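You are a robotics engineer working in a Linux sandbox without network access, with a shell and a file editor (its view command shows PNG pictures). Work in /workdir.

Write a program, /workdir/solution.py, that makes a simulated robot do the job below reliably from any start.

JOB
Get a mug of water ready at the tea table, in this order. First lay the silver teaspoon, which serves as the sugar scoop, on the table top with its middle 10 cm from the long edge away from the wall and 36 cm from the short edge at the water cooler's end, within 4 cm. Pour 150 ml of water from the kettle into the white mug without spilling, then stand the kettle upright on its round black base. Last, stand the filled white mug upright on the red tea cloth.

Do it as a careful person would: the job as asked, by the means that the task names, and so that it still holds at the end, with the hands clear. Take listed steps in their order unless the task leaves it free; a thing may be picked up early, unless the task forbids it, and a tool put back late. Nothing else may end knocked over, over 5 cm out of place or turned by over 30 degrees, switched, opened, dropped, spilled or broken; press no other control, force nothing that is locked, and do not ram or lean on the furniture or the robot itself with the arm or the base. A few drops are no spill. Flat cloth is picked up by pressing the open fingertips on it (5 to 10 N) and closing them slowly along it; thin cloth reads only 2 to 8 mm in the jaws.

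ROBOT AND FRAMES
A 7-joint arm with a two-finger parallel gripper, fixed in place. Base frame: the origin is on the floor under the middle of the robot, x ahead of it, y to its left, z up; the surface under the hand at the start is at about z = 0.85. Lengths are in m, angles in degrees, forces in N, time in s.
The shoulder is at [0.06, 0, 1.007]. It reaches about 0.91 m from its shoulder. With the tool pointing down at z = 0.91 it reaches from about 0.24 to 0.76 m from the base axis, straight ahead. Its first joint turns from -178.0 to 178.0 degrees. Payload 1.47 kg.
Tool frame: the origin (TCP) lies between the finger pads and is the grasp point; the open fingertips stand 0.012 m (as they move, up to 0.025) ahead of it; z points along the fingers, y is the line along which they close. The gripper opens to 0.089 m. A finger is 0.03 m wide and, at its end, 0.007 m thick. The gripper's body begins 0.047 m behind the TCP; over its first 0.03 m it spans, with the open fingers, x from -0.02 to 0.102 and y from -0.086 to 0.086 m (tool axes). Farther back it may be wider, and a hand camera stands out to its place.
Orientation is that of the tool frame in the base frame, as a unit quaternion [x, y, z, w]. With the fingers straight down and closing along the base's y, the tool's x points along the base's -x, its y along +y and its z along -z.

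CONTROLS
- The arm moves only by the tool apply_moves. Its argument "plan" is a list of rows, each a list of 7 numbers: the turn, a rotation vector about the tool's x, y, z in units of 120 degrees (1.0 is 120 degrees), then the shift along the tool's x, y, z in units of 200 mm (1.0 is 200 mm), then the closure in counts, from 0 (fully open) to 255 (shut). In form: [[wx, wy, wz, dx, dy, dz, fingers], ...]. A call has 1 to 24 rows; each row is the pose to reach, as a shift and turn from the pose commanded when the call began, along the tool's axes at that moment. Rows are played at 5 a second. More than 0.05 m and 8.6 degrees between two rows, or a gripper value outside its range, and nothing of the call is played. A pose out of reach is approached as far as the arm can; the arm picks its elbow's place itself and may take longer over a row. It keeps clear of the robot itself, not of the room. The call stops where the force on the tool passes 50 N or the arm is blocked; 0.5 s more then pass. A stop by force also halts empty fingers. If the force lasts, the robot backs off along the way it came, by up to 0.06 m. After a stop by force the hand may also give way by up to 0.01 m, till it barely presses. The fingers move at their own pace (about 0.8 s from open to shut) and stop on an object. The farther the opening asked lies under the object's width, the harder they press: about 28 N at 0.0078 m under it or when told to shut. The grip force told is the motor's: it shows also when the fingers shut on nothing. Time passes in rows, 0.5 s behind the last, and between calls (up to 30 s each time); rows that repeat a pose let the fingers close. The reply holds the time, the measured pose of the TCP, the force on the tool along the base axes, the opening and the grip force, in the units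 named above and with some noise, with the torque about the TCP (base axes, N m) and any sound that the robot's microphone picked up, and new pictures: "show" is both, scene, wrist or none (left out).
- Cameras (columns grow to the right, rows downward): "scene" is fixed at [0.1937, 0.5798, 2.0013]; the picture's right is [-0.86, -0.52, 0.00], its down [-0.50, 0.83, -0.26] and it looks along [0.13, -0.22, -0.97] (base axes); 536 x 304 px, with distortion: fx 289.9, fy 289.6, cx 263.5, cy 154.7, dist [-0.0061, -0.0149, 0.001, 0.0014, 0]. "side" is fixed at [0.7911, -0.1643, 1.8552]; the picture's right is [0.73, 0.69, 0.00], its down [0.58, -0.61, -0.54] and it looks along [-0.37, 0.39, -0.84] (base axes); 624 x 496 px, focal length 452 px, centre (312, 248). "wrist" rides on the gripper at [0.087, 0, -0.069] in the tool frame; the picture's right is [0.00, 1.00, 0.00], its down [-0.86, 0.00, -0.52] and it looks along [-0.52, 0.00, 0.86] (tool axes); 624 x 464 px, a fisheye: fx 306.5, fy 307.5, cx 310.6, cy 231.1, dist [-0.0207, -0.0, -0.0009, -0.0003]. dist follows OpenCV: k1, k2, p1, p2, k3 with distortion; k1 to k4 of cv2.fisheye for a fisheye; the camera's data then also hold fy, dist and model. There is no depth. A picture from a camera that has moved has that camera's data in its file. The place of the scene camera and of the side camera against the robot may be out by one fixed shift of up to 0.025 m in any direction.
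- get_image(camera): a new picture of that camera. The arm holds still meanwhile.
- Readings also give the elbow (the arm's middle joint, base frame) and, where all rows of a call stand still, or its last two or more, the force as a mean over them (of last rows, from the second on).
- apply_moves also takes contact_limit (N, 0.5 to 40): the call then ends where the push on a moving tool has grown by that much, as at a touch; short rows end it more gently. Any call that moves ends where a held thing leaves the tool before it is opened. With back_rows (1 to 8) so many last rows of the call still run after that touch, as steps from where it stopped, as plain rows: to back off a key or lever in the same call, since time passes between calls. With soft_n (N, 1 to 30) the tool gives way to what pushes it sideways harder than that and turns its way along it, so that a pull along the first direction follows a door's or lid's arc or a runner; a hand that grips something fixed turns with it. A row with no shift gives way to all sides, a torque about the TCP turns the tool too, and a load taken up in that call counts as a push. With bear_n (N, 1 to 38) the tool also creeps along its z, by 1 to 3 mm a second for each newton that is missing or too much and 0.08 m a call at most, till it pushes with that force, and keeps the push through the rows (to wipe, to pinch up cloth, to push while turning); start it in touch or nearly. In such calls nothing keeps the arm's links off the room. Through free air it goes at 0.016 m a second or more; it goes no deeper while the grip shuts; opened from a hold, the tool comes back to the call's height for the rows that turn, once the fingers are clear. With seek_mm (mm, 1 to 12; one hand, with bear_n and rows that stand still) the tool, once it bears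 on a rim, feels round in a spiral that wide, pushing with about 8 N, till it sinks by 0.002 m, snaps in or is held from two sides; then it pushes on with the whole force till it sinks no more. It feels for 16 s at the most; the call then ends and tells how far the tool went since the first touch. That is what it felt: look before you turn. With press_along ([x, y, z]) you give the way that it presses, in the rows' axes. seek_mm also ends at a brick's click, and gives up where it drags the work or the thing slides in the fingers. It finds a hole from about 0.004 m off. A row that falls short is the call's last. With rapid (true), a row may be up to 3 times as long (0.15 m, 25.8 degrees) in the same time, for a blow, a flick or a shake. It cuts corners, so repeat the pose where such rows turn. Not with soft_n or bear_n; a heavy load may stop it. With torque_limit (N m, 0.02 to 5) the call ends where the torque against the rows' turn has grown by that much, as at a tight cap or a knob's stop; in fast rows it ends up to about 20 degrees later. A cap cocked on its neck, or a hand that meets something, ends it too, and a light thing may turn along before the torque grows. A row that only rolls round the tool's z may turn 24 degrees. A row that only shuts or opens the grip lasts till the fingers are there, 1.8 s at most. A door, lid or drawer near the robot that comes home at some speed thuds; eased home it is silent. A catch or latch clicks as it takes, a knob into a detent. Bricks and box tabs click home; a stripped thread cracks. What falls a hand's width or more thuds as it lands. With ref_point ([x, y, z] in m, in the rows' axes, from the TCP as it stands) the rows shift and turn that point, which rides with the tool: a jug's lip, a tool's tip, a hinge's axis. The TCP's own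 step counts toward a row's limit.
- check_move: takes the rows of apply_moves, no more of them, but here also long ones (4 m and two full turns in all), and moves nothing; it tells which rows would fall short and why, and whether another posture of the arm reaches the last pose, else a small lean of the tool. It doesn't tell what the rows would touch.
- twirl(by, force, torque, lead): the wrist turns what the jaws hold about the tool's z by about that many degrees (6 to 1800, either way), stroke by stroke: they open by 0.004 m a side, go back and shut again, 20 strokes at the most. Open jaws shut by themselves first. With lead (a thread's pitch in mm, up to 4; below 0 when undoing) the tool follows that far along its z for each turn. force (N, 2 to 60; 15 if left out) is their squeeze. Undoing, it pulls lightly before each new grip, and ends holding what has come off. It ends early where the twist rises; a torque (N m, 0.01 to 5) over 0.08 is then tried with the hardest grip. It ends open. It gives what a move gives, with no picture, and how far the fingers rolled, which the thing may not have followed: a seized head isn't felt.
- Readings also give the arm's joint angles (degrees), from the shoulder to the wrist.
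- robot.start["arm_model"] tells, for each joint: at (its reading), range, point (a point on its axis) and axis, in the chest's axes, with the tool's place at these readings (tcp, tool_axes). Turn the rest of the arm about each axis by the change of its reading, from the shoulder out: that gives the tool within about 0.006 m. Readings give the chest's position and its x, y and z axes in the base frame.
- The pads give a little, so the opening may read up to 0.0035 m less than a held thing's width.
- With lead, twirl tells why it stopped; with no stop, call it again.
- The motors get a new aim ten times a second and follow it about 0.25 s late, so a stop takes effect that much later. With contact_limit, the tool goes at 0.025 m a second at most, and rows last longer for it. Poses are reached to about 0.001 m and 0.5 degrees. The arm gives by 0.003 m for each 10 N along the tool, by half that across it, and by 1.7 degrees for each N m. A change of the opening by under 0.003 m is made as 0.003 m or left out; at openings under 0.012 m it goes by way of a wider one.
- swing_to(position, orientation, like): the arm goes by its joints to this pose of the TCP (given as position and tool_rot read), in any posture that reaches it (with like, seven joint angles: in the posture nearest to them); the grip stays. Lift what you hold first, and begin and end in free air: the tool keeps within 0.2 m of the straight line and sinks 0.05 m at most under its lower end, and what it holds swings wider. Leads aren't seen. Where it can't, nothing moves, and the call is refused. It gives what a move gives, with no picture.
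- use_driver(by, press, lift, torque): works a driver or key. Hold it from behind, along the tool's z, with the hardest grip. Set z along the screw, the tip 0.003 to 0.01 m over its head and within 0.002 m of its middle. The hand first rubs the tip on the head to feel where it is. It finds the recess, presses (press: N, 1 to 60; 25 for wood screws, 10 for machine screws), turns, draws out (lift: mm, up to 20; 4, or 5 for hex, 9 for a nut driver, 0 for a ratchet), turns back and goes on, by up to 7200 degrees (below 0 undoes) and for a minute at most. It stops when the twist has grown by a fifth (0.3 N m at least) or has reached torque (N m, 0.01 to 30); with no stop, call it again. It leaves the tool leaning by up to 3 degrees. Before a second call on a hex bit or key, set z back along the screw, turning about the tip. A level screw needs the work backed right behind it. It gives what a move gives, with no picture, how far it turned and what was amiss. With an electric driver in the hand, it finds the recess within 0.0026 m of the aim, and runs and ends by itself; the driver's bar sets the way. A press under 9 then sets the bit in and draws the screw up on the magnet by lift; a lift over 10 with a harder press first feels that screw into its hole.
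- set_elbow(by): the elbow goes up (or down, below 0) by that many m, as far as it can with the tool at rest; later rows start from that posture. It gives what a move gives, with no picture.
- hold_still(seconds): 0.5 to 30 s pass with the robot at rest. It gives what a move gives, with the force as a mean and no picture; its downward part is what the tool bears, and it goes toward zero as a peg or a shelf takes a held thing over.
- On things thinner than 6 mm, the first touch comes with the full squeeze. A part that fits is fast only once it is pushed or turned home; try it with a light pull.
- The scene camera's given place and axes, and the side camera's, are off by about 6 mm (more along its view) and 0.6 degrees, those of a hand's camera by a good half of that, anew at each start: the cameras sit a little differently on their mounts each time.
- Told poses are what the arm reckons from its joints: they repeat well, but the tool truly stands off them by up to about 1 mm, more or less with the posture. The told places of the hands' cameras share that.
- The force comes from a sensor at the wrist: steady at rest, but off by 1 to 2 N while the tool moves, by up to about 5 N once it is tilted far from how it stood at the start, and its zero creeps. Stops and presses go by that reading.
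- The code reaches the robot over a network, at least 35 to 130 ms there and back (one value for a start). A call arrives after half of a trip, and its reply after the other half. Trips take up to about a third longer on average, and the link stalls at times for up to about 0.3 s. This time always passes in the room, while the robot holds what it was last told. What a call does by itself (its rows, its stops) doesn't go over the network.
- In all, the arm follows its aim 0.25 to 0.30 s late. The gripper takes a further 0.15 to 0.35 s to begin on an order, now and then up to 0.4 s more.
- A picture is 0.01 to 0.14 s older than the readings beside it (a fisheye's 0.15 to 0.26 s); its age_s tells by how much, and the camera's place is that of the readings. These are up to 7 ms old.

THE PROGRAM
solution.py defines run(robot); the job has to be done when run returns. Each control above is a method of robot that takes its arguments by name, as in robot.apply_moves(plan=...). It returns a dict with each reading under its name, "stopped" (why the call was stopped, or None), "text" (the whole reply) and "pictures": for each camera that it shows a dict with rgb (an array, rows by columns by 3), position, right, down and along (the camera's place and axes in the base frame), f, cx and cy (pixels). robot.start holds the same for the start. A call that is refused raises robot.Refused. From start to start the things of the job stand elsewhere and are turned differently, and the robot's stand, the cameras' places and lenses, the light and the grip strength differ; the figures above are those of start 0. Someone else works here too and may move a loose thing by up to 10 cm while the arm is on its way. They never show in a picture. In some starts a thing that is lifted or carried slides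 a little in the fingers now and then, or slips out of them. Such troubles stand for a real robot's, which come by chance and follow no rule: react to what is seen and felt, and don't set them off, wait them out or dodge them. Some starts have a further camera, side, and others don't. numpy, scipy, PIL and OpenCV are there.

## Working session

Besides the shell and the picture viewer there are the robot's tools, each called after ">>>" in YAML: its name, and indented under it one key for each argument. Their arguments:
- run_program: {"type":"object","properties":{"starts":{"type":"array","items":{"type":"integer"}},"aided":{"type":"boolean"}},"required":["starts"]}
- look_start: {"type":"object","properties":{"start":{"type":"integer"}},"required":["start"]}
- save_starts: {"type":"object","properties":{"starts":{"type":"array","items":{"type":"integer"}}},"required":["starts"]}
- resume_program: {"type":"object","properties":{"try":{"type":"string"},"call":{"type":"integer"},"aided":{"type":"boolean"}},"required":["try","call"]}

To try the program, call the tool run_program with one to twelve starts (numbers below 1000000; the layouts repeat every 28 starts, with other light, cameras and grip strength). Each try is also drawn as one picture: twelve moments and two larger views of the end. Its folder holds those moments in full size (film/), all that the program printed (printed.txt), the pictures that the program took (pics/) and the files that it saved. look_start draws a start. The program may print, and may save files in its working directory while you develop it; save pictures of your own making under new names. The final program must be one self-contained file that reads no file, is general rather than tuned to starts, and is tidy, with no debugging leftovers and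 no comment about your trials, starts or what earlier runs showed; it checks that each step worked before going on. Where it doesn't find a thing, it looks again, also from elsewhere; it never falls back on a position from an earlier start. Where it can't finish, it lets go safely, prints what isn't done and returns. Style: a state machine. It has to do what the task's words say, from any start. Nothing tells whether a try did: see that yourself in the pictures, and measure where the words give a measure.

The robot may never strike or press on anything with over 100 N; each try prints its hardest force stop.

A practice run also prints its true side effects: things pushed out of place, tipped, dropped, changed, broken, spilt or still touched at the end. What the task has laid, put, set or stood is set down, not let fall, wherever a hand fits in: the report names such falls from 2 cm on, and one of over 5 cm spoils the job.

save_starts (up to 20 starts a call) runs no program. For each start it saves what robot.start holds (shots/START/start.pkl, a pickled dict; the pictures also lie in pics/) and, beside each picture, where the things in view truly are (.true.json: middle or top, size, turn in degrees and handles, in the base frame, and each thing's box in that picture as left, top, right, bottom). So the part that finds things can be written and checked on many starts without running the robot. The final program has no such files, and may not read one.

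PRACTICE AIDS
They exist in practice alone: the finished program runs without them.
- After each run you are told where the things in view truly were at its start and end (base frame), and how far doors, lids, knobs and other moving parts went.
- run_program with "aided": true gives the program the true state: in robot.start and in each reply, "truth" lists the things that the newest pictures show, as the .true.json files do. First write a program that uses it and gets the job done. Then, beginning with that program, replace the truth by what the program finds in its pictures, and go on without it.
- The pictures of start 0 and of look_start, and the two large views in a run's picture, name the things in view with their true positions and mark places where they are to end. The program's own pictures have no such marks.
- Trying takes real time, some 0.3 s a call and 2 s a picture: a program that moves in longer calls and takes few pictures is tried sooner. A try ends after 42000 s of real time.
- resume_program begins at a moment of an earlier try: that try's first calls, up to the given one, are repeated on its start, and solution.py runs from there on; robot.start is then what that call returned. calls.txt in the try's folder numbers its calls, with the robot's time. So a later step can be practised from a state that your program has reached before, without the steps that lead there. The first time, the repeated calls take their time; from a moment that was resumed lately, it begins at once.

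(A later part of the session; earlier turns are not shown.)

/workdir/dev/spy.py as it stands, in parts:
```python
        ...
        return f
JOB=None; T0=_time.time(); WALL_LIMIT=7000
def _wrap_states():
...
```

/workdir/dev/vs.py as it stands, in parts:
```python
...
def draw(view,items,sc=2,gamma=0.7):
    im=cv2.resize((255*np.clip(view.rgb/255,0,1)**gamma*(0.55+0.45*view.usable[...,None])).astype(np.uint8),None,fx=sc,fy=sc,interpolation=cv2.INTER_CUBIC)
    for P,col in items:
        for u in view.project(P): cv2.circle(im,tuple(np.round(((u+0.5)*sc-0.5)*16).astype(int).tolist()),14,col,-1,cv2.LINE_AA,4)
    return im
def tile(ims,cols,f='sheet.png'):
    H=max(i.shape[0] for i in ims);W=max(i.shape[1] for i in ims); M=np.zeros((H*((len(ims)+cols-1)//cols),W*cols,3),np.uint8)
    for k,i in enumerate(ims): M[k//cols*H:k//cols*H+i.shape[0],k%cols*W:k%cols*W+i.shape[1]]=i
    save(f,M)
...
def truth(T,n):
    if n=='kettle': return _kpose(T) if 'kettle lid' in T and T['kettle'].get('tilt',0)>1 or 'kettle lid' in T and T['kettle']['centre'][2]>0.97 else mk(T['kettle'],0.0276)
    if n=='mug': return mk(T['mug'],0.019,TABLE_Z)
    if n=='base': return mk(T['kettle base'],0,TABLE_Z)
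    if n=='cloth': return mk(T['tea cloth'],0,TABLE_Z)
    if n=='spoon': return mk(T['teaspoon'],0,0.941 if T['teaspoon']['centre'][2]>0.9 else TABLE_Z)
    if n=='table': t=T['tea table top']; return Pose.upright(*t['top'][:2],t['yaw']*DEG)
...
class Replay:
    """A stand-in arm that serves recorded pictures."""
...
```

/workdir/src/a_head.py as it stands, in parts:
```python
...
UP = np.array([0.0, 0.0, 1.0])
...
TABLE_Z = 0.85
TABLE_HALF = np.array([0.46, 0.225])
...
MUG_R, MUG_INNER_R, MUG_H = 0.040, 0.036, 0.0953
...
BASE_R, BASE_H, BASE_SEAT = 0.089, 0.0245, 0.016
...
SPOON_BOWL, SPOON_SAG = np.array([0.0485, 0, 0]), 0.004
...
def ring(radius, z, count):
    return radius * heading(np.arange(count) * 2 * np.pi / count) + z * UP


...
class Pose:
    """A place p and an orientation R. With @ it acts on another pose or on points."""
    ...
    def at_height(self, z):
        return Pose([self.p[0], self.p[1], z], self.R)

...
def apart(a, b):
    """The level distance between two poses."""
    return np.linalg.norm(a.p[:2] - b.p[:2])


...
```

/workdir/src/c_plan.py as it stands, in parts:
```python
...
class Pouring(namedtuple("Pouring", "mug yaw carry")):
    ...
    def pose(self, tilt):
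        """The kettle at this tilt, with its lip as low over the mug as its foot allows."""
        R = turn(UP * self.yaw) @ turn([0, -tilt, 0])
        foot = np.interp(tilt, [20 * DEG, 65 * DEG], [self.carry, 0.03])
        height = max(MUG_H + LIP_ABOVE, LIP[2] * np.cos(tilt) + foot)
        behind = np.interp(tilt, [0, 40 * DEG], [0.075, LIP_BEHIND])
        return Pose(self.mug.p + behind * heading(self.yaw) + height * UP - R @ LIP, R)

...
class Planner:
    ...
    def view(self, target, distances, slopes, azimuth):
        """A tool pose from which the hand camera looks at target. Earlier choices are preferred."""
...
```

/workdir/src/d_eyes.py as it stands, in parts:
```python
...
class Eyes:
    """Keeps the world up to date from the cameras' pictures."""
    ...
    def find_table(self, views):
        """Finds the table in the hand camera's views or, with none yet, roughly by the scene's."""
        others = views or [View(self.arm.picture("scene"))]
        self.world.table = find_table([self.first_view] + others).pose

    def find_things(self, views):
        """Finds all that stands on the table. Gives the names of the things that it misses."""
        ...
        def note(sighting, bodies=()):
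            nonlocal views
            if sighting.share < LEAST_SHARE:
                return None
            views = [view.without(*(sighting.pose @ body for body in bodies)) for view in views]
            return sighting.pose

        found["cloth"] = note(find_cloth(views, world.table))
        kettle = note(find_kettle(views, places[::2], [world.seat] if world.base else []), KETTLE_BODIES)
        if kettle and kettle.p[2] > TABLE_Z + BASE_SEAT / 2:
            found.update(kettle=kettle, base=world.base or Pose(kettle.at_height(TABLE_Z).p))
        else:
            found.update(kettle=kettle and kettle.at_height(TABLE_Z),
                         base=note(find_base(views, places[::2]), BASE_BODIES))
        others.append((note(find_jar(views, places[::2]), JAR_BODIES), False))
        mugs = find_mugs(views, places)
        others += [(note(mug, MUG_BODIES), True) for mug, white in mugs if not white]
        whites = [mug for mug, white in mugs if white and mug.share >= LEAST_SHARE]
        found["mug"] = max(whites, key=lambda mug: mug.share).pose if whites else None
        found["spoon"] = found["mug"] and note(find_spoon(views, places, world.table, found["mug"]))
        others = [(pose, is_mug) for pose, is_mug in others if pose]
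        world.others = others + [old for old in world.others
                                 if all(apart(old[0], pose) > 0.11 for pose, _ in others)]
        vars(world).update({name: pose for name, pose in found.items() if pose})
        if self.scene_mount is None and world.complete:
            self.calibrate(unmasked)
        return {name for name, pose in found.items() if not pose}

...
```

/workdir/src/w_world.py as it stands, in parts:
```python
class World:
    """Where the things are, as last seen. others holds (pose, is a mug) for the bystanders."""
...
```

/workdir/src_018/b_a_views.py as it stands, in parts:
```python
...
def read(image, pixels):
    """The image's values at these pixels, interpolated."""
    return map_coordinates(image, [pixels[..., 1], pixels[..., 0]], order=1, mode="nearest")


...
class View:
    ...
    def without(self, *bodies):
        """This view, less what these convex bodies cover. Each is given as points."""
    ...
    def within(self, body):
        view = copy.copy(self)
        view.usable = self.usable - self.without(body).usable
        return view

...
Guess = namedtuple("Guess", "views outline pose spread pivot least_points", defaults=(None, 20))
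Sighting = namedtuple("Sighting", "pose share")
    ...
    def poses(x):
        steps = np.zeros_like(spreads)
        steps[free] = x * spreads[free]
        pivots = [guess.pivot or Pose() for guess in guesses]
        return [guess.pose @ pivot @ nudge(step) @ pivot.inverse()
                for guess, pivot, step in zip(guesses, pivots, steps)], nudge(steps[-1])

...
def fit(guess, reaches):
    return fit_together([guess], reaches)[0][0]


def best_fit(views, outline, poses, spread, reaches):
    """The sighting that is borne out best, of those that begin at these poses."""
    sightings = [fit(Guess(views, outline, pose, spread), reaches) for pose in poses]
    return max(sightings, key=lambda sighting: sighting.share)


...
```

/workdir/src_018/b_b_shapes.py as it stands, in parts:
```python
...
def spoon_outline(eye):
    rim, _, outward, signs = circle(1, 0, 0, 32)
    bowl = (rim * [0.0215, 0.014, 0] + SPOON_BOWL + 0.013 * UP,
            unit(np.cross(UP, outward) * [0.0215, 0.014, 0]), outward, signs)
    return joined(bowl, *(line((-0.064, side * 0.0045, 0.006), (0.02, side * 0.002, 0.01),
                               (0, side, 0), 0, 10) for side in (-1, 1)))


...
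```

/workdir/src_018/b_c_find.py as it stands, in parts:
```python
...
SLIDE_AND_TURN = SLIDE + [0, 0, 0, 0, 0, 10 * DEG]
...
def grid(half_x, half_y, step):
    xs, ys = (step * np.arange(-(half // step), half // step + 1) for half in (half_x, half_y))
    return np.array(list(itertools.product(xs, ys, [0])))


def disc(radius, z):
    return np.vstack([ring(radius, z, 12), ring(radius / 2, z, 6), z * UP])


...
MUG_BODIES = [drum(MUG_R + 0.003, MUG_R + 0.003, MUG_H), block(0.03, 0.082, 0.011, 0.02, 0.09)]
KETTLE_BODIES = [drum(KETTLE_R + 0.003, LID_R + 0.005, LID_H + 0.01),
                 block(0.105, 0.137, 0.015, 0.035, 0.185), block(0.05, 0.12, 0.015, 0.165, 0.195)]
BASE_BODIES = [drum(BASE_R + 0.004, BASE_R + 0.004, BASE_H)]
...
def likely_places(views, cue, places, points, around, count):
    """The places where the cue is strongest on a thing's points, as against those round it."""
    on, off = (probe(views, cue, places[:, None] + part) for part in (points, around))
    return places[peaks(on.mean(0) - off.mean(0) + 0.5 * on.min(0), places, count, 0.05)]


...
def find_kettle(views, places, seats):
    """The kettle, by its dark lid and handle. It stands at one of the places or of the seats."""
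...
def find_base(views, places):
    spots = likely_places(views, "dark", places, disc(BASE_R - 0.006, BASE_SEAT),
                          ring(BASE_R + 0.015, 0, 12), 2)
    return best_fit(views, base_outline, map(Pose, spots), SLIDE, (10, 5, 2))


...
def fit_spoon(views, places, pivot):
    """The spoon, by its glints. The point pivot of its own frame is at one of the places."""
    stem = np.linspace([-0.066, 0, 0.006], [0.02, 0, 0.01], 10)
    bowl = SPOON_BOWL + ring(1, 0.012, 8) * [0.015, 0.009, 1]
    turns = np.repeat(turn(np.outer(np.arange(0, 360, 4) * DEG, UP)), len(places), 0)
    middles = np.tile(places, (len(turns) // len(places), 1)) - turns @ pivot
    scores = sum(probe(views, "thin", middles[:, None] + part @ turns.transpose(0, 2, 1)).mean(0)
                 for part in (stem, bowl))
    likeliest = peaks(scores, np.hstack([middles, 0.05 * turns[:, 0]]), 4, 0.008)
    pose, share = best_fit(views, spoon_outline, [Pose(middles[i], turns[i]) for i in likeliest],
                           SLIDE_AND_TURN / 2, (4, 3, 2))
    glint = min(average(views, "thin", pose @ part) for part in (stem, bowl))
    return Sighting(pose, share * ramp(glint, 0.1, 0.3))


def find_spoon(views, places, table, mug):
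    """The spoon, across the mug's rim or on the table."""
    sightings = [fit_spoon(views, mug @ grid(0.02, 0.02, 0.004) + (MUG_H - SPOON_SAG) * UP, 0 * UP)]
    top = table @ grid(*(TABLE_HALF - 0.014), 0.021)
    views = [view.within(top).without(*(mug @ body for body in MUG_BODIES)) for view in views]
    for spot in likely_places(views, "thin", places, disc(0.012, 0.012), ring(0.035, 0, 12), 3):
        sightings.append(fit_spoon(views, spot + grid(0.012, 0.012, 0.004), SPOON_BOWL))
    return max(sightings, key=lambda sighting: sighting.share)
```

```bash
cd /workdir/dev; cat common.py tp.py r7.py r1.py r2.py r6.py truth_eyes.py; ls ../data ../shots | head -120
```

```text
import pickle, json, glob, os, numpy as np, cv2
def load(s):
    d=pickle.load(open(f'/workdir/shots/{s}/start.pkl','rb'))
    T={}
    for f in glob.glob(f'/workdir/shots/{s}/pics/*.true.json'):
        for t in json.load(open(f))['things']: T.setdefault(t['name'],t)
    return d,T
def save(p,rgb): cv2.imwrite(p,np.ascontiguousarray(rgb[...,::-1]))
from common import *
import time,sys
exec(''.join(open('/workdir/src/'+f).read() for f in ['a_head.py','w_world.py','c_plan.py']))
def tworld(T,seed=0):
    w=World(); t=T['tea table top']; w.table=Pose.upright(*t['top'][:2],t['yaw']*DEG)
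    def mk(n,off,z=TABLE_Z):
        o=T[n]; y=o.get('yaw',0)*DEG; c=np.array(o['centre'])-off*heading(y); return Pose.upright(c[0],c[1],y,z)
    w.kettle=mk('kettle',0.0276); w.mug=mk('mug',0.019); w.base=mk('kettle base',0); w.cloth=mk('tea cloth',0); w.spoon=mk('teaspoon',0,0.942)
    r=np.random.default_rng(seed)
    for i in range(50):
        u,v=r.uniform(-.045,.032),r.uniform(.10,.185)
        w.others=[(w.table@Pose.upright(u,v,-90*DEG,0),True),(w.table@Pose.upright(u+.124,v-.027,20*DEG,0),True),(w.table@Pose.upright(0.35,0.12,0,0),False)]
        if Obstacles(w,('kettle','table','base')).clearance(w.kettle@KETTLE_SHELL[:,:3],KETTLE_SHELL[:,3])>.01 or i>40: break
    return w
def info(w,P,kg):
    po=P.pour(w.kettle,kg.plan,kg.posture); se=P.haul('kettle',po.plan[1][-1],sagged(kg.plan),po.posture,w.seat)
    return ' z%s pour %.3f %.0f h%.2f'%(np.round(kg.plan.R[1:,2],2),po.room,wrap(po.plan[0].yaw-w.table.yaw)/DEG,po.plan[0].carry)+(' seat %.3f %.0f h%.2f'%(se.room,wrap(se.plan[-1].yaw-w.table.yaw)/DEG,se.plan[-2].p[2]-TABLE_Z) if se.plan else ' noseat')
if __name__=='__main__':
  for s in [int(x) for x in sys.argv[1:]] or range(28):
    d,T=load(s); w=tworld(T,s); P=Planner(Kinematics(d),w); t0=time.time(); k=w.table.inverse()@w.kettle; out=str(s)
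    def shift():
        sh=P.kettle_shift(); e=sh.plan[1][-1]; r=' SHIFT %.3f %s %.0f loop %s %.0fs'%(sh.room,np.round(w.table.R.T@(e.p-w.kettle.p),2),wrap(e.yaw-w.table.yaw)/DEG,sh.plan[0] in LOOP_GRIPS,time.time()-t0); w.kettle=e; return r
    sg=P.spoon_grip()
    if sg.room<LEAST_ROOM: out+=shift(); sg=P.spoon_grip()
    pl=P.haul('spoon',w.spoon,sg.plan,sg.posture,w.spoon_goal).plan[-1]
    out+=' sp %.3f %s off %.0f spin %.0f'%(sg.room,sg.plan.R[0,[0,2]].round(1),1000*np.linalg.norm(pl.p-w.spoon_goal),wrap(pl.yaw-w.spoon.yaw)/DEG); w.spoon=pl
    kg=P.kettle_grip(True)
    if kg.room<LEAST_ROOM: out+=shift(); kg=P.kettle_grip(True)
    out+=' | ke %.3f'%kg.room+info(w,P,kg); w.kettle=Pose(w.seat,w.kettle.R); mg=P.mug_grip()
    out+=' | mug %.3f %.0f q7 %.0f %.0fs'%(mg.room,mg.plan.yaw/DEG,mg.posture[6]/DEG,time.time()-t0)
    print(out,flush=True)
from vs import *
import vs
_fs=vs.fit_spoon; LOG=[]
def fs(views,places,pivot):
    r=_fs(views,places,pivot); LOG.append((r,views)); return r
vs.fit_spoon=fs
for d in sys.argv[1:]:
    R=Replay('/workdir/data/'+d); w=World(); eyes=Eyes(R,None,w); eyes.find_table([])
    G=[];g=[];last=-9
    for e in R.P:
        if e['tag'].startswith('survey') and e['cam']=='wrist':
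            if len(g)==3 or (g and e['n']-last>6): G.append(g); g=[]
            g.append(e); last=e['n']
    if g: G.append(g)
    for g in G:
        V=R.views(eyes,g); LOG.clear(); R.scene=[e for e in R.P if e['cam']=='scene'][min(1,len([e for e in R.P if e['cam']=='scene'])-1)]
        if not w.complete: eyes.find_table(V)
        miss=eyes.find_things(V); t=truth(g[-1]['T'],'spoon')
        print(d,g[0]['n'],miss or '',' '.join('%.2f@%.0f'%(r.share,1000*apart(r.pose,t)) for r,_ in LOG),'->%.0f'%(1000*apart(w.spoon,t)),flush=True)
        if apart(w.spoon,t)>0.05: tile([draw(v,[(w.spoon@spoon_outline(None)[0],(255,0,255))],1) for v in LOG[-1][1]],2,'sheet.png')
from vs import *
from vs import _kpose
def state(d,n):
    L=pickle.load(open('/workdir/data/'+d+'/log.pkl','rb')); T={}; mugs={}
    for e in L:
        if e['n']>n: break
        if 'position' in e: last=e
        for t in e.get('truth') or []:
            if t['name']=='mug': mugs[tuple(np.round(t['centre'][:2],1))]=t
            else: T[t['name']]=t
    m0=[t for t in L[0]['truth'] if t['name']=='mug']
    w=World(); w.table=truth(T,'table')
    for k in('kettle','base','spoon'): setattr(w,k,truth(T,k))
    c=T['tea cloth']; w.cloth=Pose.upright(*c['centre'][:2])
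    w.mug=mk(m0[0],0.019,TABLE_Z); w.others=[(mk(m,0.019,TABLE_Z),True) for m in m0[1:]]
    w.others+=[(Pose.upright(*t['centre'][:2]),False) for n_,t in T.items() if 'jar' in n_ and 'lid' not in n_]
    return w,last,Kinematics(L[0]),T
def parts(P,q,balls,ob):
    p,R,joints,directions=P.kin.forward(q[None]); hand=(p[:,None]+balls[:,:3]@R.transpose(0,2,1))[0]
    along=directions[0,4]*np.sign(directions[0,4]@(joints[0,3]-joints[0,5])); fore=joints[0,5]+FOREARM[:,:1]*along
    C=np.vstack([hand,fore,joints[0,3]]); r=np.r_[balls[:,3],FOREARM[:,1],ELBOW_R]
    g=ob.clearance(C[:,None],r[:,None]); i=g.argmin()
    return 'min %.3f ball %d/%d at %s own %.3f slack %.0f'%(g[i],i,len(hand),np.round(ob.to_table@C[i],3),np.linalg.norm((hand-P.kin.shoulder)[:,:2],axis=1).min()-0.14,P.kin.slack(q[None])[0]/DEG)
def tb(w,p): a=w.table.inverse()@p; return '%s yaw %.0f'%(np.round(a.p,3),a.yaw/DEG)
if __name__=='__main__':
    w,last,kin,T=state('018_start86',73); P=Planner(kin,w); q=np.radians(last['joint angles']); print(last['joint angles'],list(T))
    for k in('kettle','base','mug'): print(k,tb(w,getattr(w,k)))
    print([tb(w,o[0]) for o in w.others]); print(tb(w,pose_in(last)),pose_in(last).R.round(2))
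    print(parts(P,q,hand_balls(last['opening']),Obstacles(w)))
    a=pose_in(last)
    for dz in(0.02,0.05,0.1,0.15,0.2):
        q,miss=kin.solve(q[None],a.p[None]+UP*dz,a.R[None],8); q=q[0]; print(dz,miss.round(4),(q/DEG).round(),parts(P,q,hand_balls(last['opening']),Obstacles(w)))
    w,last,kin,T=state('018_start96',64); P=Planner(kin,w); q=np.radians(last['joint angles']); print(last['joint angles'])
    for k in('kettle','base','mug'): print(k,tb(w,getattr(w,k)))
    print([tb(w,o[0]) for o in w.others]); grip=w.kettle.inverse()@pose_in(last)
    print(parts(P,q,np.vstack([hand_balls(0.046),placed(grip.inverse(),KETTLE_SHELL)]),Obstacles(w,('kettle','base'))))
    print(P.haul('kettle',Pose(w.kettle.p,turn(UP*w.kettle.yaw)),grip,q,w.seat)[:2])
from r1 import *
def trace(P,path,q,balls,ob):
    for a in path:
        q,miss=P.kin.solve(q[None],a.p[None],a.R[None],5); q=q[0]; print('  ',tb(P.world,a),'miss %.3f'%miss[0],(q/DEG).round(),parts(P,q,balls,ob))
w,last,kin,T=state('018_start96',64); P=Planner(kin,w); q=np.radians(last['joint angles']); grip=w.kettle.inverse()@pose_in(last)
print(grip.p,grip.R.round(2),tb(w,Pose(kin.shoulder)))
start=Pose(w.kettle.p,turn(UP*w.kettle.yaw)); balls=np.vstack([hand_balls(0.046),placed(grip.inverse(),KETTLE_SHELL)]); ob=Obstacles(w,('kettle','base'))
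spins=np.arange(-210,211,15)*DEG
for h in(0.04,0.13):
  for bow in(0,.05,-.05):
    ways=[carrying(start,Pose(w.seat,turn(UP*(start.yaw+s))),s,h,bow)+[Pose(w.seat,turn(UP*(start.yaw+s)))] for s in spins]
    rooms,_=P.rate([[a@grip for a in way] for way in ways],0.046,ob,q,balls[28:]); i=rooms.argmax(); print(h,bow,spins[i]/DEG,rooms[i])
    if h==0.13 and bow==0: trace(P,[a@grip for a in ways[i]],q,balls,ob)
print('======86')
w,last,kin,T=state('018_start86',73); P=Planner(kin,w); q=np.radians(last['joint angles']); a=pose_in(last)
goal=P.view(w.table@[-0.25,-0.1,0],(0.52,0.48,0.44),np.radians((80,74)),w.table.yaw+90*DEG+0.3)
print(P.way_to(a,q,goal,0.046)[:2],P.untangling(a,q,goal,0.046)[:2])
inward = unit((kin.shoulder - w.table.p) * [1, 1, 0]); plain = PLAIN_POSTURE.copy(); plain[[0, 6]] = np.arctan2(-inward[1], -inward[0]), kin.postures([goal])[0, 6]
top=a.at_height(TABLE_Z+0.36); path=between(a,top,5)+between(top,top.shifted(0.08*inward),4); trace(P,path,q,hand_balls(0.046),Obstacles(w))
_,e=P.rate([path],0.046,Obstacles(w),q)
for x in np.linspace(e[0],plain,8): print((x/DEG).round(),tb(w,kin.tool_at(x)),parts(P,x,hand_balls(0.046),Obstacles(w)))
from r4 import *
class A: pass
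def gauge(v,m):
    e=Eyes.__new__(Eyes); e.world=World(); e.world.mug=m; e.look=lambda:v
    s=open('/workdir/src/d_eyes.py').read(); s=s[s.index('        view, mug = self.look()'):s.index('        return 1e6')]
    import textwrap; g=dict(globals(),self=e); exec(textwrap.dedent(s),g); f=g['fall']; i=f.argmax(); o=np.r_[f[:max(i-20,0)],f[i+20:]]
    return e.water_in_mug(),f.max().round(3),o.max().round(3)
if __name__=='__main__':
  for s,v,m in closeups(): print(s,gauge(v,m.pose))
  for s in (84,91,93,100,106,108):
    e=[e for e in pictures('/workdir/data/018_start%d'%s) if e['cam']=='wrist' and e['tag'].startswith('take_spoon') and 'close' in e['tag']][0]
    v=wview(e,s); m=best_fit([v],mug_outline,[wmug(e)],SLIDE/3,(14,7,3,2)); print('empty',s,gauge(v,m.pose))

class Eyes:
    def __init__(s,arm,world): s.arm,s.world=arm,world
    @property
    def T(s): return s.arm.robot.T
    def look(s,tag='survey',cam='wrist'):
        old=s.arm.robot.tag; s.arm.robot.tag=old+':'+tag; p=s.arm.picture(cam); s.arm.robot.tag=old; return p
    def find_table(s):
        t=s.T['tea table top']; s.world.table=Pose.upright(*t['top'][:2],t['yaw']*DEG)
    def mk(s,o,off,z=None):
        y=o.get('yaw',0)*DEG; c=np.array(o['centre'])-off*heading(y)
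        return Pose.upright(c[0],c[1],y,o['foot_top_z'][0] if z is None else z)
    def read(s,names):
        w,T=s.world,s.T
        for n in names:
            if n=='kettle': w.kettle=s.mk(T['kettle'],0.0276)
            if n=='mug': w.mug=s.mk(T['mug'],0.019,TABLE_Z)
            if n=='base': w.base=s.mk(T['kettle base'],0,TABLE_Z)
            if n=='cloth': w.cloth=s.mk(T['tea cloth'],0,TABLE_Z)
            if n=='spoon': w.spoon=s.mk(T['teaspoon'],0,0.941 if T['teaspoon']['centre'][2]>0.9 else TABLE_Z)
    def find_things(s,cams):
        s.look('survey','scene'); w=s.world
        s.read(['kettle','mug','base','cloth','spoon'])
        w.others=[(w.table@Pose.upright(-0.025,0.147,-90*DEG,0),True),(w.table@Pose.upright(0.099,0.120,20*DEG,0),True),(w.table@Pose.upright(0.36,0.125,0,0),False)]
    def again(s,name):
        old=getattr(s.world,name); s.read([name])
        if apart(old,getattr(s.world,name))>0.015: raise Setback('the %s has moved'%name)
    def look_closely(s,name): s.look('close '+name); s.again(name)
    def learn_grip(s,grip): s.look('grip'); s.g0=grip
    def kettle_grip(s,grip):
        s.look('held'); g=_kpose(s.T).inverse()@s.arm.pose
        print('   in hand',np.round((g.p-s.g0.p)*1000),np.round(turn_of(s.g0.R@g.R.T)/DEG,1)); return g
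    def look_at_mug(s): s.look('mug','scene'); s.look('mug'); s.again('mug')
    def look_at_base(s): s.look('base','scene'); s.again('base')
    def look_at_cloth(s): s.look('cloth'); s.again('cloth')
../data:
013_start57
013_start58
013_start63
013_start65
013_start66
013_start68
013_start69
013_start71
013_start72
013_start74
013_start76
013_start82
014_start57
014_start58
014_start63
014_start65
014_start66
014_start68
014_start71
014_start72
014_start74
014_start76
018_start100
018_start106
018_start108
018_start110
018_start84
018_start85
018_start86
018_start91
018_start93
018_start96
018_start97
018_start99

../shots:
0
1
10
11
12
13
14
15
16
17
18
19
2
20
21
22
23
24
25
26
27
28
29
3
30
31
32
33
34
35
36
37
38
39
4
5
6
7
8
9
```

```bash
cd /workdir && python3 - <<'E'
import re
p='src/b_c_find.py'; s=open(p).read()
old=s[s.index('def find_spoon('):]
new='''def find_spoon(views, places, table, mug, laid_at):
    """The spoon, across the mug's rim or on the table. Most likely it is where it was laid."""
    sightings = [fit_spoon(views, mug @ grid(0.02, 0.02, 0.004) + (MUG_H - SPOON_SAG) * UP, 0 * UP)]
    top = table @ grid(*(TABLE_HALF - 0.014), 0.021)
    views = [view.within(top).without(*(mug @ body for body in MUG_BODIES)) for view in views]
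    if laid_at:
        sightings.append(fit_spoon(views, laid_at.p + grid(0.016, 0.016, 0.004), 0 * UP))
        if sightings[-1].share > 0.7:
            return sightings[-1]
    for spot in likely_places(views, "thin", places, disc(0.012, 0.012), ring(0.035, 0, 12), 3):
        sightings.append(fit_spoon(views, spot + grid(0.012, 0.012, 0.004), SPOON_BOWL))
    return max(sightings, key=lambda sighting: sighting.share)
'''
s=s.replace(old,new); open(p,'w').write(s)
p='src/d_eyes.py'; s=open(p).read()
old=s[s.index('        kettle = note(find_kettle('):s.index('        others.append((note(find_jar')]
new='''        seats = [world.seat] if world.base else []
        kettle = note(find_kettle(views, places[::2], seats), KETTLE_BODIES)
        if kettle and kettle.p[2] > TABLE_Z + BASE_SEAT / 2:
            base = Sighting(Pose(kettle.at_height(TABLE_Z).p), 1)
            if world.base and apart(world.base, kettle) < 0.04:
                base = Sighting(world.base, 1)
        else:
            kettle, base = kettle and kettle.at_height(TABLE_Z), find_base(views, places[::2])
        found.update(kettle=kettle, base=note(base, BASE_BODIES))
'''
s=s.replace(old,new)
s=s.replace('''        found["spoon"] = found["mug"] and note(find_spoon(views, places, world.table, found["mug"]))
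''','''        laid_at = world.spoon if world.spoon and not world.spoon_on_mug else None
        found["spoon"] = found["mug"] and note(
            find_spoon(views, places, world.table, found["mug"], laid_at))
''')
open(p,'w').write(s)
E
sed -i 's/WALL_LIMIT=7000/WALL_LIMIT=16000/' dev/spy.py dev/diag.py
./build.sh dev diag.py; cd dev; cat vs.py | head -80; time python3 r7.py 018_start108 018_start84 018_start91 018_start106 018_start97
```

```text
1989 ../solution.py
from ds import *
from common import save,load
import sys,time
from scipy.optimize import least_squares
def src(*fs): return ''.join(open(f).read() for f in fs)
exec(src('/workdir/src/a_head.py','/workdir/src/w_world.py',*sorted(glob.glob('/workdir/src/b_*.py')),'/workdir/src/c_plan.py','/workdir/src/d_arm.py','/workdir/src/d_eyes.py'))
SIFT={s:Pose(x[:3],turn(x[3:])) for s,x in pickle.load(open('/workdir/dev/mounts.pkl','rb')).items()}
def pose_in(r): return Pose(r['position'],Rotation.from_quat(r['tool_rot']).as_matrix())
_s=open('/workdir/dev/spy.py').read(); exec(_s[_s.index('def _tr'):_s.index('class Spy')])
def draw(view,items,sc=2,gamma=0.7):
    im=cv2.resize((255*np.clip(view.rgb/255,0,1)**gamma*(0.55+0.45*view.usable[...,None])).astype(np.uint8),None,fx=sc,fy=sc,interpolation=cv2.INTER_CUBIC)
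    for P,col in items:
        for u in view.project(P): cv2.circle(im,tuple(np.round(((u+0.5)*sc-0.5)*16).astype(int).tolist()),14,col,-1,cv2.LINE_AA,4)
    return im
def tile(ims,cols,f='sheet.png'):
    H=max(i.shape[0] for i in ims);W=max(i.shape[1] for i in ims); M=np.zeros((H*((len(ims)+cols-1)//cols),W*cols,3),np.uint8)
    for k,i in enumerate(ims): M[k//cols*H:k//cols*H+i.shape[0],k%cols*W:k%cols*W+i.shape[1]]=i
    save(f,M)
_M={}
def mount(s):
    if s not in _M:
        d=[x for x in sorted(glob.glob(f'/workdir/data/*_start{s}')) if os.path.exists(x+'/pics/000_wrist.png')][0]
        e=[e for e in pictures(d) if e['cam']=='wrist'][0]; _M[s]=fit_together([Guess([View(pic(e))],fingers_outline,pose_in(e['last']),FIXED)],(24,12,6,3,2),[0.004]*3+[0.006]*3)[1]
    return _M[s]
def mk(o,off,z=None):
    y=o.get('yaw',0)*DEG; c=np.array(o['centre'])-off*heading(y); return Pose.upright(c[0],c[1],y,o['foot_top_z'][0] if z is None else z)
def truth(T,n):
    if n=='kettle': return _kpose(T) if 'kettle lid' in T and T['kettle'].get('tilt',0)>1 or 'kettle lid' in T and T['kettle']['centre'][2]>0.97 else mk(T['kettle'],0.0276)
    if n=='mug': return mk(T['mug'],0.019,TABLE_Z)
    if n=='base': return mk(T['kettle base'],0,TABLE_Z)
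    if n=='cloth': return mk(T['tea cloth'],0,TABLE_Z)
    if n=='spoon': return mk(T['teaspoon'],0,0.941 if T['teaspoon']['centre'][2]>0.9 else TABLE_Z)
    if n=='table': t=T['tea table top']; return Pose.upright(*t['top'][:2],t['yaw']*DEG)
def rect(v,pose,ax,x0,x1,y0,y1,res,off=(0,0,0),grid=0.01,gamma=0.6):
    xs=np.arange(x0,x1,res); ys=np.arange(y1,y0,-res); I=np.eye(3)
    P=pose@(np.array(off)+xs[None,:,None]*I[ax[0]]+ys[:,None,None]*I[ax[1]])
    uv=v.project(P).astype(np.float32); im=cv2.remap(v.rgb,uv[...,0],uv[...,1],cv2.INTER_CUBIC); im=(255*np.clip(im/255.,0,1)**gamma).astype(np.uint8)
    for x in np.arange(np.ceil(x0/grid),x1/grid):
        for y in np.arange(np.ceil(y0/grid),y1/grid):
            c=(int(round((x*grid-x0)/res)),int(round((y1-y*grid)/res))); big=x%5==0 and y%5==0
            cv2.circle(im,c,2 if big else 1,(255,0,0) if big else (0,255,255),-1)
            if big: cv2.putText(im,'%d,%d'%(round(x*grid*1000),round(y*grid*1000)),(c[0]+3,c[1]-3),0,0.35,(255,255,0),1)
    return im
def hand_bodies(tool,opening):
    half,tip=opening/2,0.025-0.013*(opening/FULL_OPENING)**2
    out=[]
    for sd in(-1,1):
        out.append([(x,sd*(half+y),tip+z) for x in(-0.017,0.018) for y,z in((-0.001,-0.001),(0.009,-0.001),(0.014,-0.045),(-0.001,-0.05))])
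        out.append([(x,sd*(half+y),tip+z) for x in(-0.017,0.022) for y,z in((0.0,-0.042),(0.02,-0.04),(0.044,-0.062),(0.03,-0.085),(-0.008,-0.085))])
    return [tool@np.array(b) for b in out]
def wview(e,s):
    v=View(pic(e)).remounted(mount(s)); v.usable[405:]=0; return v.without(*hand_bodies(pose_in(e['last']),e['last']['opening']))

def balance(v,table):
    px=v.project(table@grid(0.44,0.2,0.02)); px=px[v.sees(px)]
    v.balance(np.median([read(v.rgb[...,i],px) for i in range(3)],1)); return v

class Replay:
    """A stand-in arm that serves recorded pictures."""
    def __init__(s,d):
        s.P=pictures(d); e=[e for e in s.P if e['cam']=='wrist'][0]; s.e=e; s.robot=s
        s.start=dict(e['last'],pictures={'wrist':pic(e)}); s.scene=s.P[0]
    pose=property(lambda s:pose_in(s.e['last'])); width=property(lambda s:s.e['last']['opening']); posture=property(lambda s:np.radians(s.e['last']['joint angles']))
    def picture(s,cam): return pic(s.e if cam=='wrist' else s.scene)
    def groups(s):
        out=[];g=[]
        for e in s.P:
            if e['tag'].startswith('survey'):
                if e['cam']=='wrist': g.append(e)
                elif g: out.append((g,e)); g=[]
        return out
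    def views(s,eyes,g):
        V=[]
        for e in g: s.e=e; V.append(eyes.look())
        return V
def err(p,t): return '%s %.1f'%(np.round((p.p-t.p)*1000).astype(int),wrap(p.yaw-t.yaw)/DEG)
018_start108 4  0.87@6 0.00@315 0.00@397 0.00@53 ->4
018_start108 24  0.15@228 0.90@7 0.00@473 0.33@283 ->7
018_start108 75  0.15@235 0.94@3 ->3
018_start108 140  0.13@227 0.89@3 ->3
018_start108 146  0.41@235 0.92@6 ->6
018_start108 163  0.63@385 0.90@3 ->3
018_start84 4  0.92@1 0.55@276 0.70@305 0.06@80 ->0
018_start84 24  0.00@175 0.92@1 0.00@377 0.00@396 ->1
018_start84 81  0.00@153 0.95@1 ->1
018_start84 142  0.56@387 0.94@2 ->2
018_start91 4  0.78@7 0.48@277 0.45@316 0.00@346 ->2
018_start91 24  0.00@153 0.92@3 0.59@415 0.56@377 ->3
018_start91 77  0.00@156 0.93@3 ->3
018_start91 140  0.46@400 0.87@3 ->3
018_start106 4  0.83@1 0.10@372 0.00@253 0.00@46 ->1
018_start106 24  0.18@231 0.90@1 0.00@473 0.00@309 ->1
018_start106 73  0.24@234 0.85@3 ->3
018_start106 134  0.51@391 0.89@1 ->1
018_start97 4  0.84@2 0.58@272 0.75@345 0.00@240 ->2
018_start97 24  0.41@152 0.89@3 0.72@20 0.00@253 ->3
018_start97 34  0.43@150 0.91@4 ->4
018_start97 53  0.45@151 0.86@2 ->2
018_start97 74  0.15@173 0.00@112 0.88@5 0.57@359 0.62@244 ->5
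real	0m41.556s
user	0m41.258s
sys	0m0.212s
```

```bash
cd /workdir/dev; cat > r8.py <<'E'
from vs import *
import vs
_fs=vs.fit_spoon; LOG=[]
def fs(views,places,pivot):
    r=_fs(views,places,pivot); LOG.append((r,views)); return r
vs.fit_spoon=fs
ims=[]
for d in sys.argv[1:]:
    R=Replay('/workdir/data/'+d); w=World(); eyes=Eyes(R,None,w); eyes.find_table([])
    g=[e for e in R.P if e['tag'].startswith('survey') and e['cam']=='wrist'][:3]
    V=R.views(eyes,g); LOG.clear(); R.scene=[e for e in R.P if e['cam']=='scene'][min(1,len([e for e in R.P if e['cam']=='scene'])-1)]
    eyes.find_table(V); miss=eyes.find_things(V); t=truth(g[-1]['T'],'spoon')
    print(d,' '.join('%.2f@%.0f'%(r.share,1000*apart(r.pose,t)) for r,_ in LOG),flush=True)
    r,vw=max(LOG[1:],key=lambda a:a[0].share)
    if r.share>0.6: ims+=[draw(v,[(r.pose@spoon_outline(None)[0],(255,0,255))],1) for v in vw]
tile(ims,3,'sheet.png')
E
python3 r8.py 018_start84 018_start97 018_start85 018_start86 018_start93 018_start96 018_start100 018_start110
```

```text
018_start84 0.92@1 0.55@276 0.70@305 0.06@80
018_start97 0.84@2 0.58@272 0.75@345 0.00@240
018_start85 0.83@2 0.00@258 0.00@289 0.00@74
018_start86 0.63@221 0.61@372 0.00@218 0.30@539
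018_start93 0.87@2 0.66@251 0.00@353 0.07@80
018_start96 0.79@4 0.00@342 0.60@314 0.61@297
018_start100 0.79@4 0.00@341 0.71@402 0.00@468
018_start110 0.87@3 0.67@281 0.00@291 0.00@163
```

View /workdir/dev/sheet.png

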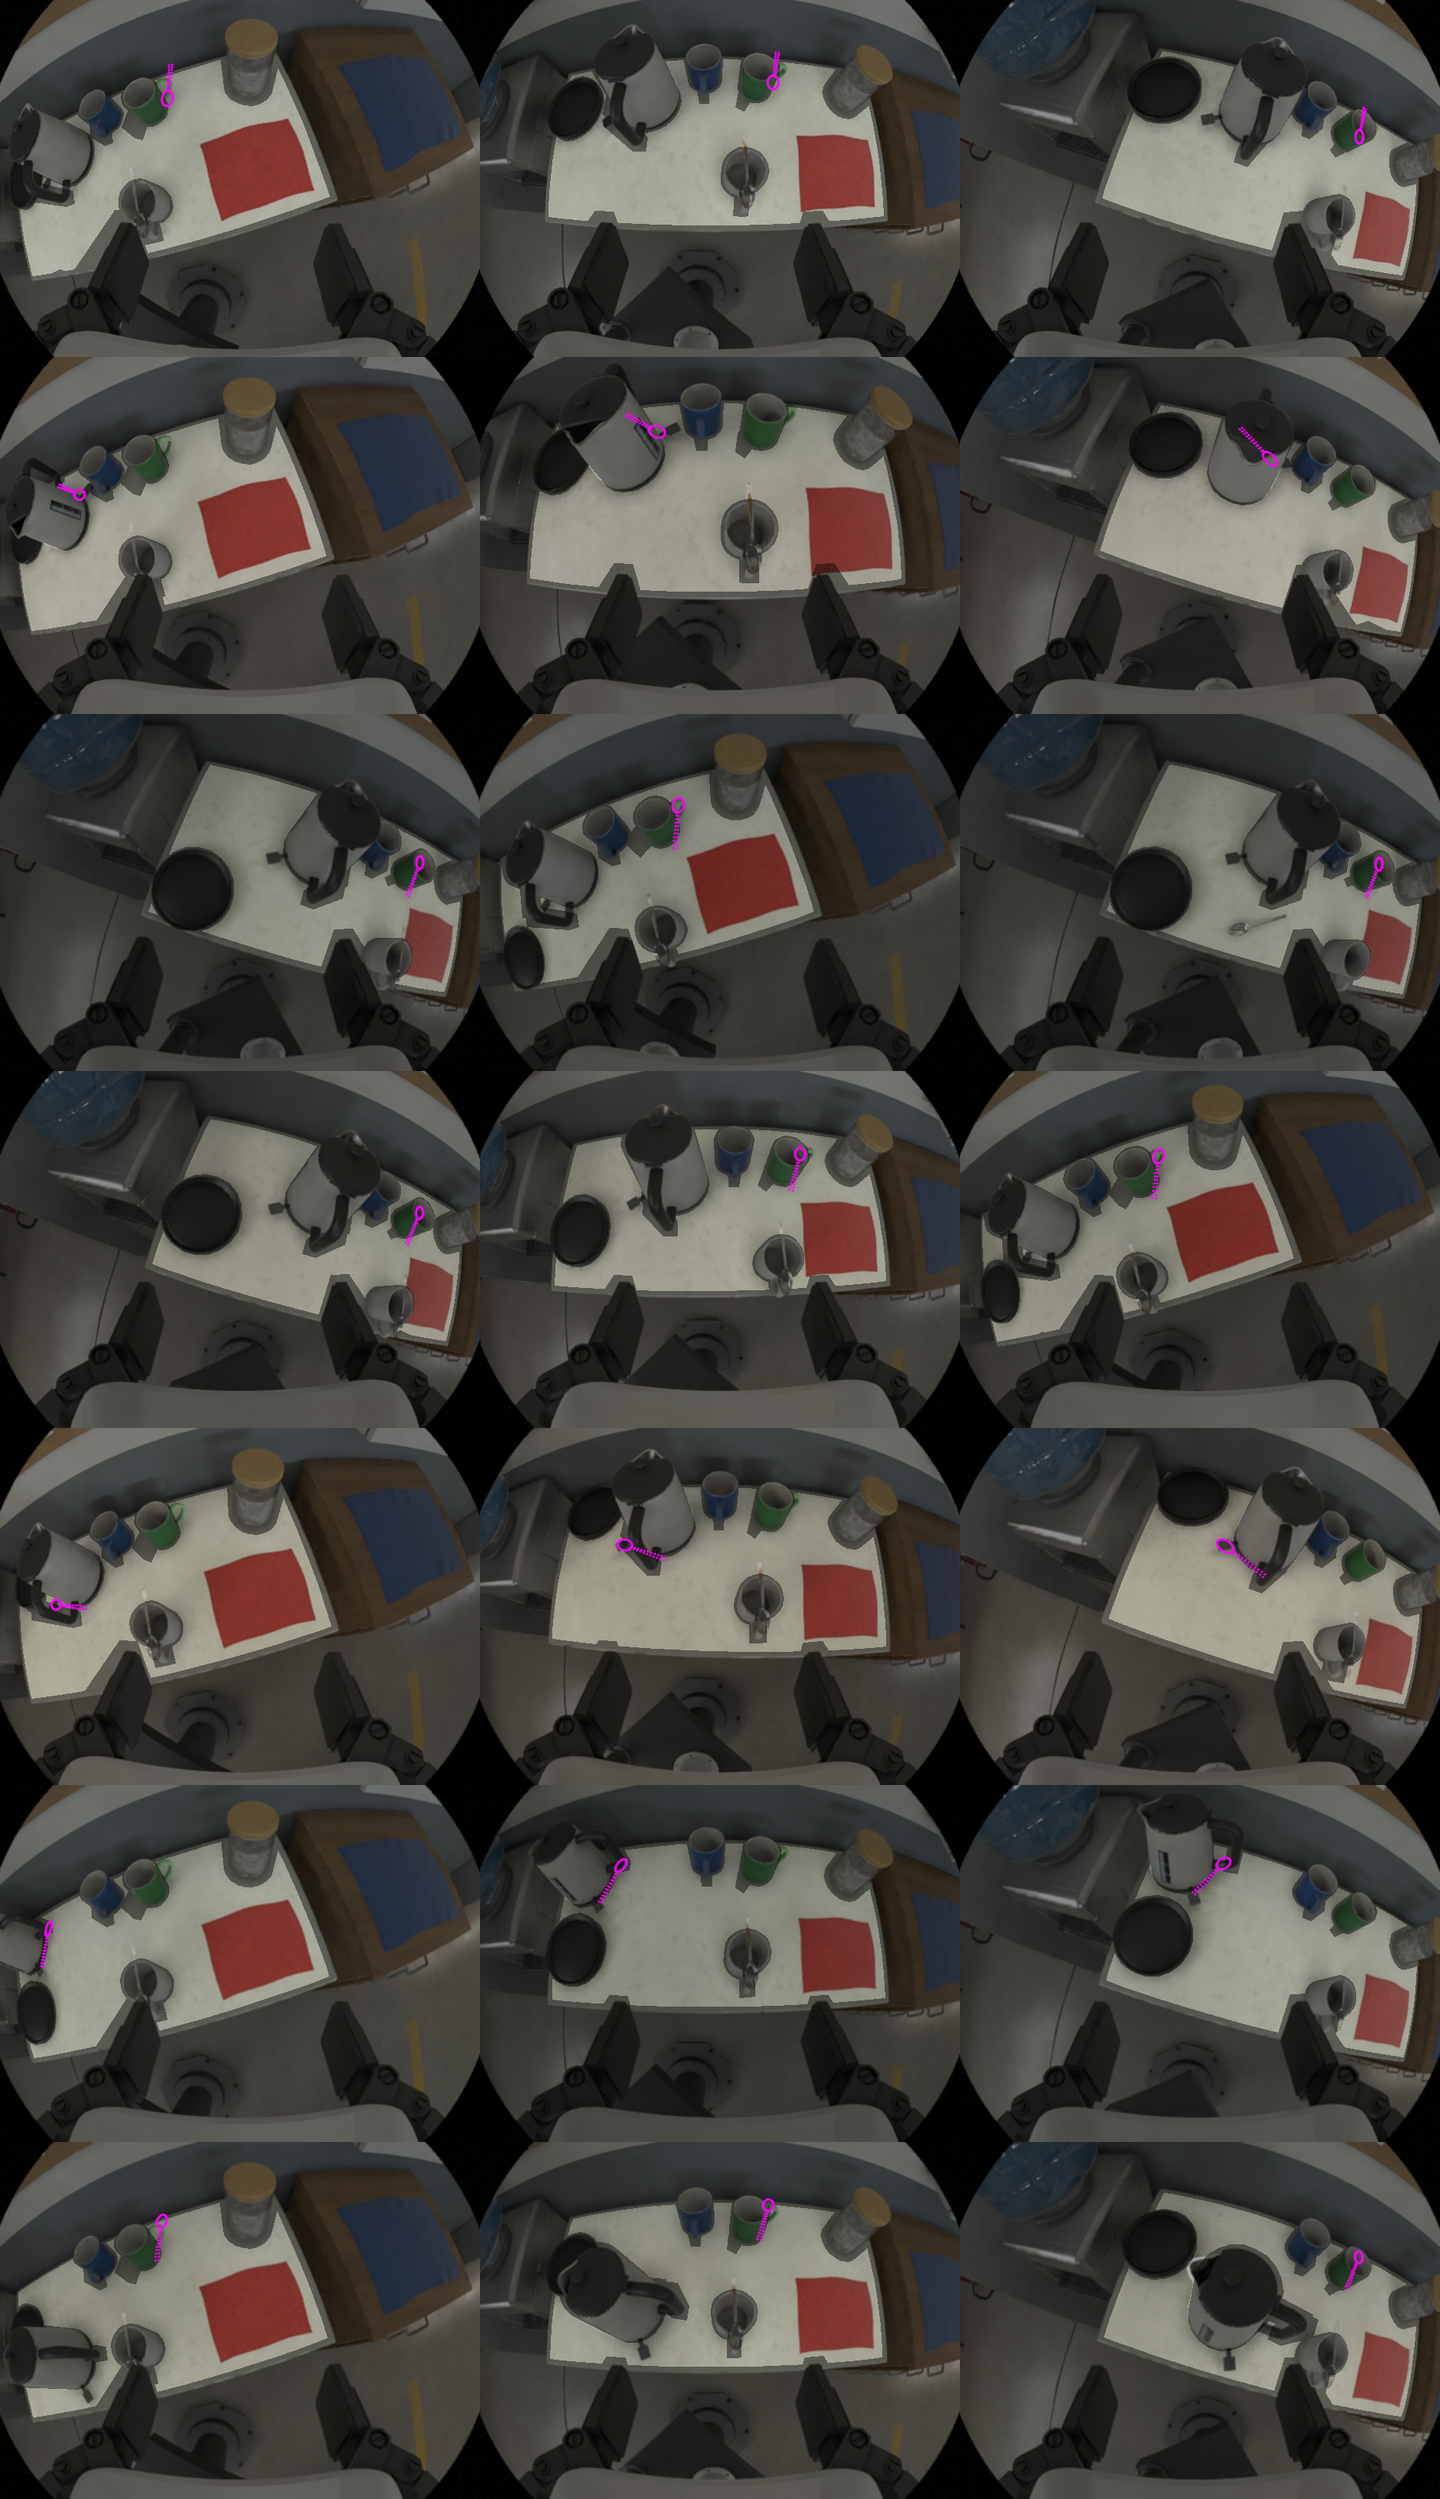

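```bash
cd /workdir && python3 - <<'E'
p='src/b_a_views.py'; s=open(p).read()
s=s.replace('''def best_fit(views, outline, poses, spread, reaches):
    """The sighting that is borne out best, of those that begin at these poses."""
    sightings = [fit(Guess(views, outline, pose, spread), reaches) for pose in poses]
''','''def best_fit(views, outline, poses, spread, reaches, **options):
    """The sighting that is borne out best, of those that begin at these poses."""
    sightings = [fit(Guess(views, outline, pose, spread, **options), reaches) for pose in poses]
''')
open(p,'w').write(s)
p='src/b_c_find.py'; s=open(p).read()
s=s.replace('''                           SLIDE_AND_TURN / 2, (4, 3, 2))
''','''                           SLIDE_AND_TURN / 2, (4, 3, 2), least_points=70)
''')
open(p,'w').write(s)
E
cd dev; (python3 r7.py 018_start108 018_start84 018_start91 018_start106 018_start97 > /tmp/a.txt &  python3 r8.py 018_start93 018_start96 018_start100 018_start110 018_start85; wait; cat /tmp/a.txt)
```

```text
018_start93 0.87@2 0.39@251 0.00@353 0.07@80
018_start96 0.79@4 0.16@279 0.41@314 0.47@297
018_start100 0.79@4 0.17@277 0.00@400 0.00@468
018_start110 0.87@3 0.29@281 0.00@291 0.00@197
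018_start85 0.83@2 0.00@299 0.00@289 0.00@74
018_start108 4  0.87@6 0.24@313 0.00@356 0.00@68 ->4
018_start108 24  0.15@228 0.90@7 0.00@399 0.00@280 ->7
018_start108 75  0.15@235 0.94@3 ->3
018_start108 140  0.13@227 0.89@3 ->3
018_start108 146  0.41@235 0.92@6 ->6
018_start108 163  0.63@385 0.90@3 ->3
018_start84 4  0.92@1 0.23@276 0.41@310 0.03@80 ->0
018_start84 24  0.00@175 0.92@1 0.00@356 0.00@396 ->1
018_start84 81  0.00@153 0.95@1 ->1
018_start84 142  0.56@387 0.94@2 ->2
018_start91 4  0.78@7 0.19@277 0.29@316 0.00@346 ->2
018_start91 24  0.00@153 0.92@3 0.43@415 0.21@377 ->3
018_start91 77  0.00@156 0.93@3 ->3
018_start91 140  0.46@400 0.87@3 ->3
018_start106 4  0.83@1 0.00@365 0.00@254 0.00@95 ->1
018_start106 24  0.18@231 0.90@1 0.00@412 0.00@248 ->1
018_start106 73  0.24@234 0.85@3 ->3
018_start106 134  0.51@391 0.89@1 ->1
018_start97 4  0.84@2 0.00@292 0.00@297 0.00@240 ->2
018_start97 24  0.41@152 0.89@3 0.72@20 0.00@253 ->3
018_start97 34  0.43@150 0.91@4 ->4
018_start97 53  0.45@151 0.86@2 ->2
018_start97 74  0.15@173 0.00@112 0.88@5 0.29@359 0.43@244 ->5Traceback (most recent call last):
  File "/workdir/dev/r8.py", line 16, in <module>
    tile(ims,3,'sheet.png')
    ~~~~^^^^^^^^^^^^^^^^^^^
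  File "/workdir/dev/vs.py", line 16, in tile
    H=max(i.shape[0] for i in ims);W=max(i.shape[1] for i in ims); M=np.zeros((H*((len(ims)+cols-1)//cols),W*cols,3),np.uint8)
ValueError: max() iterable argument is empty
```

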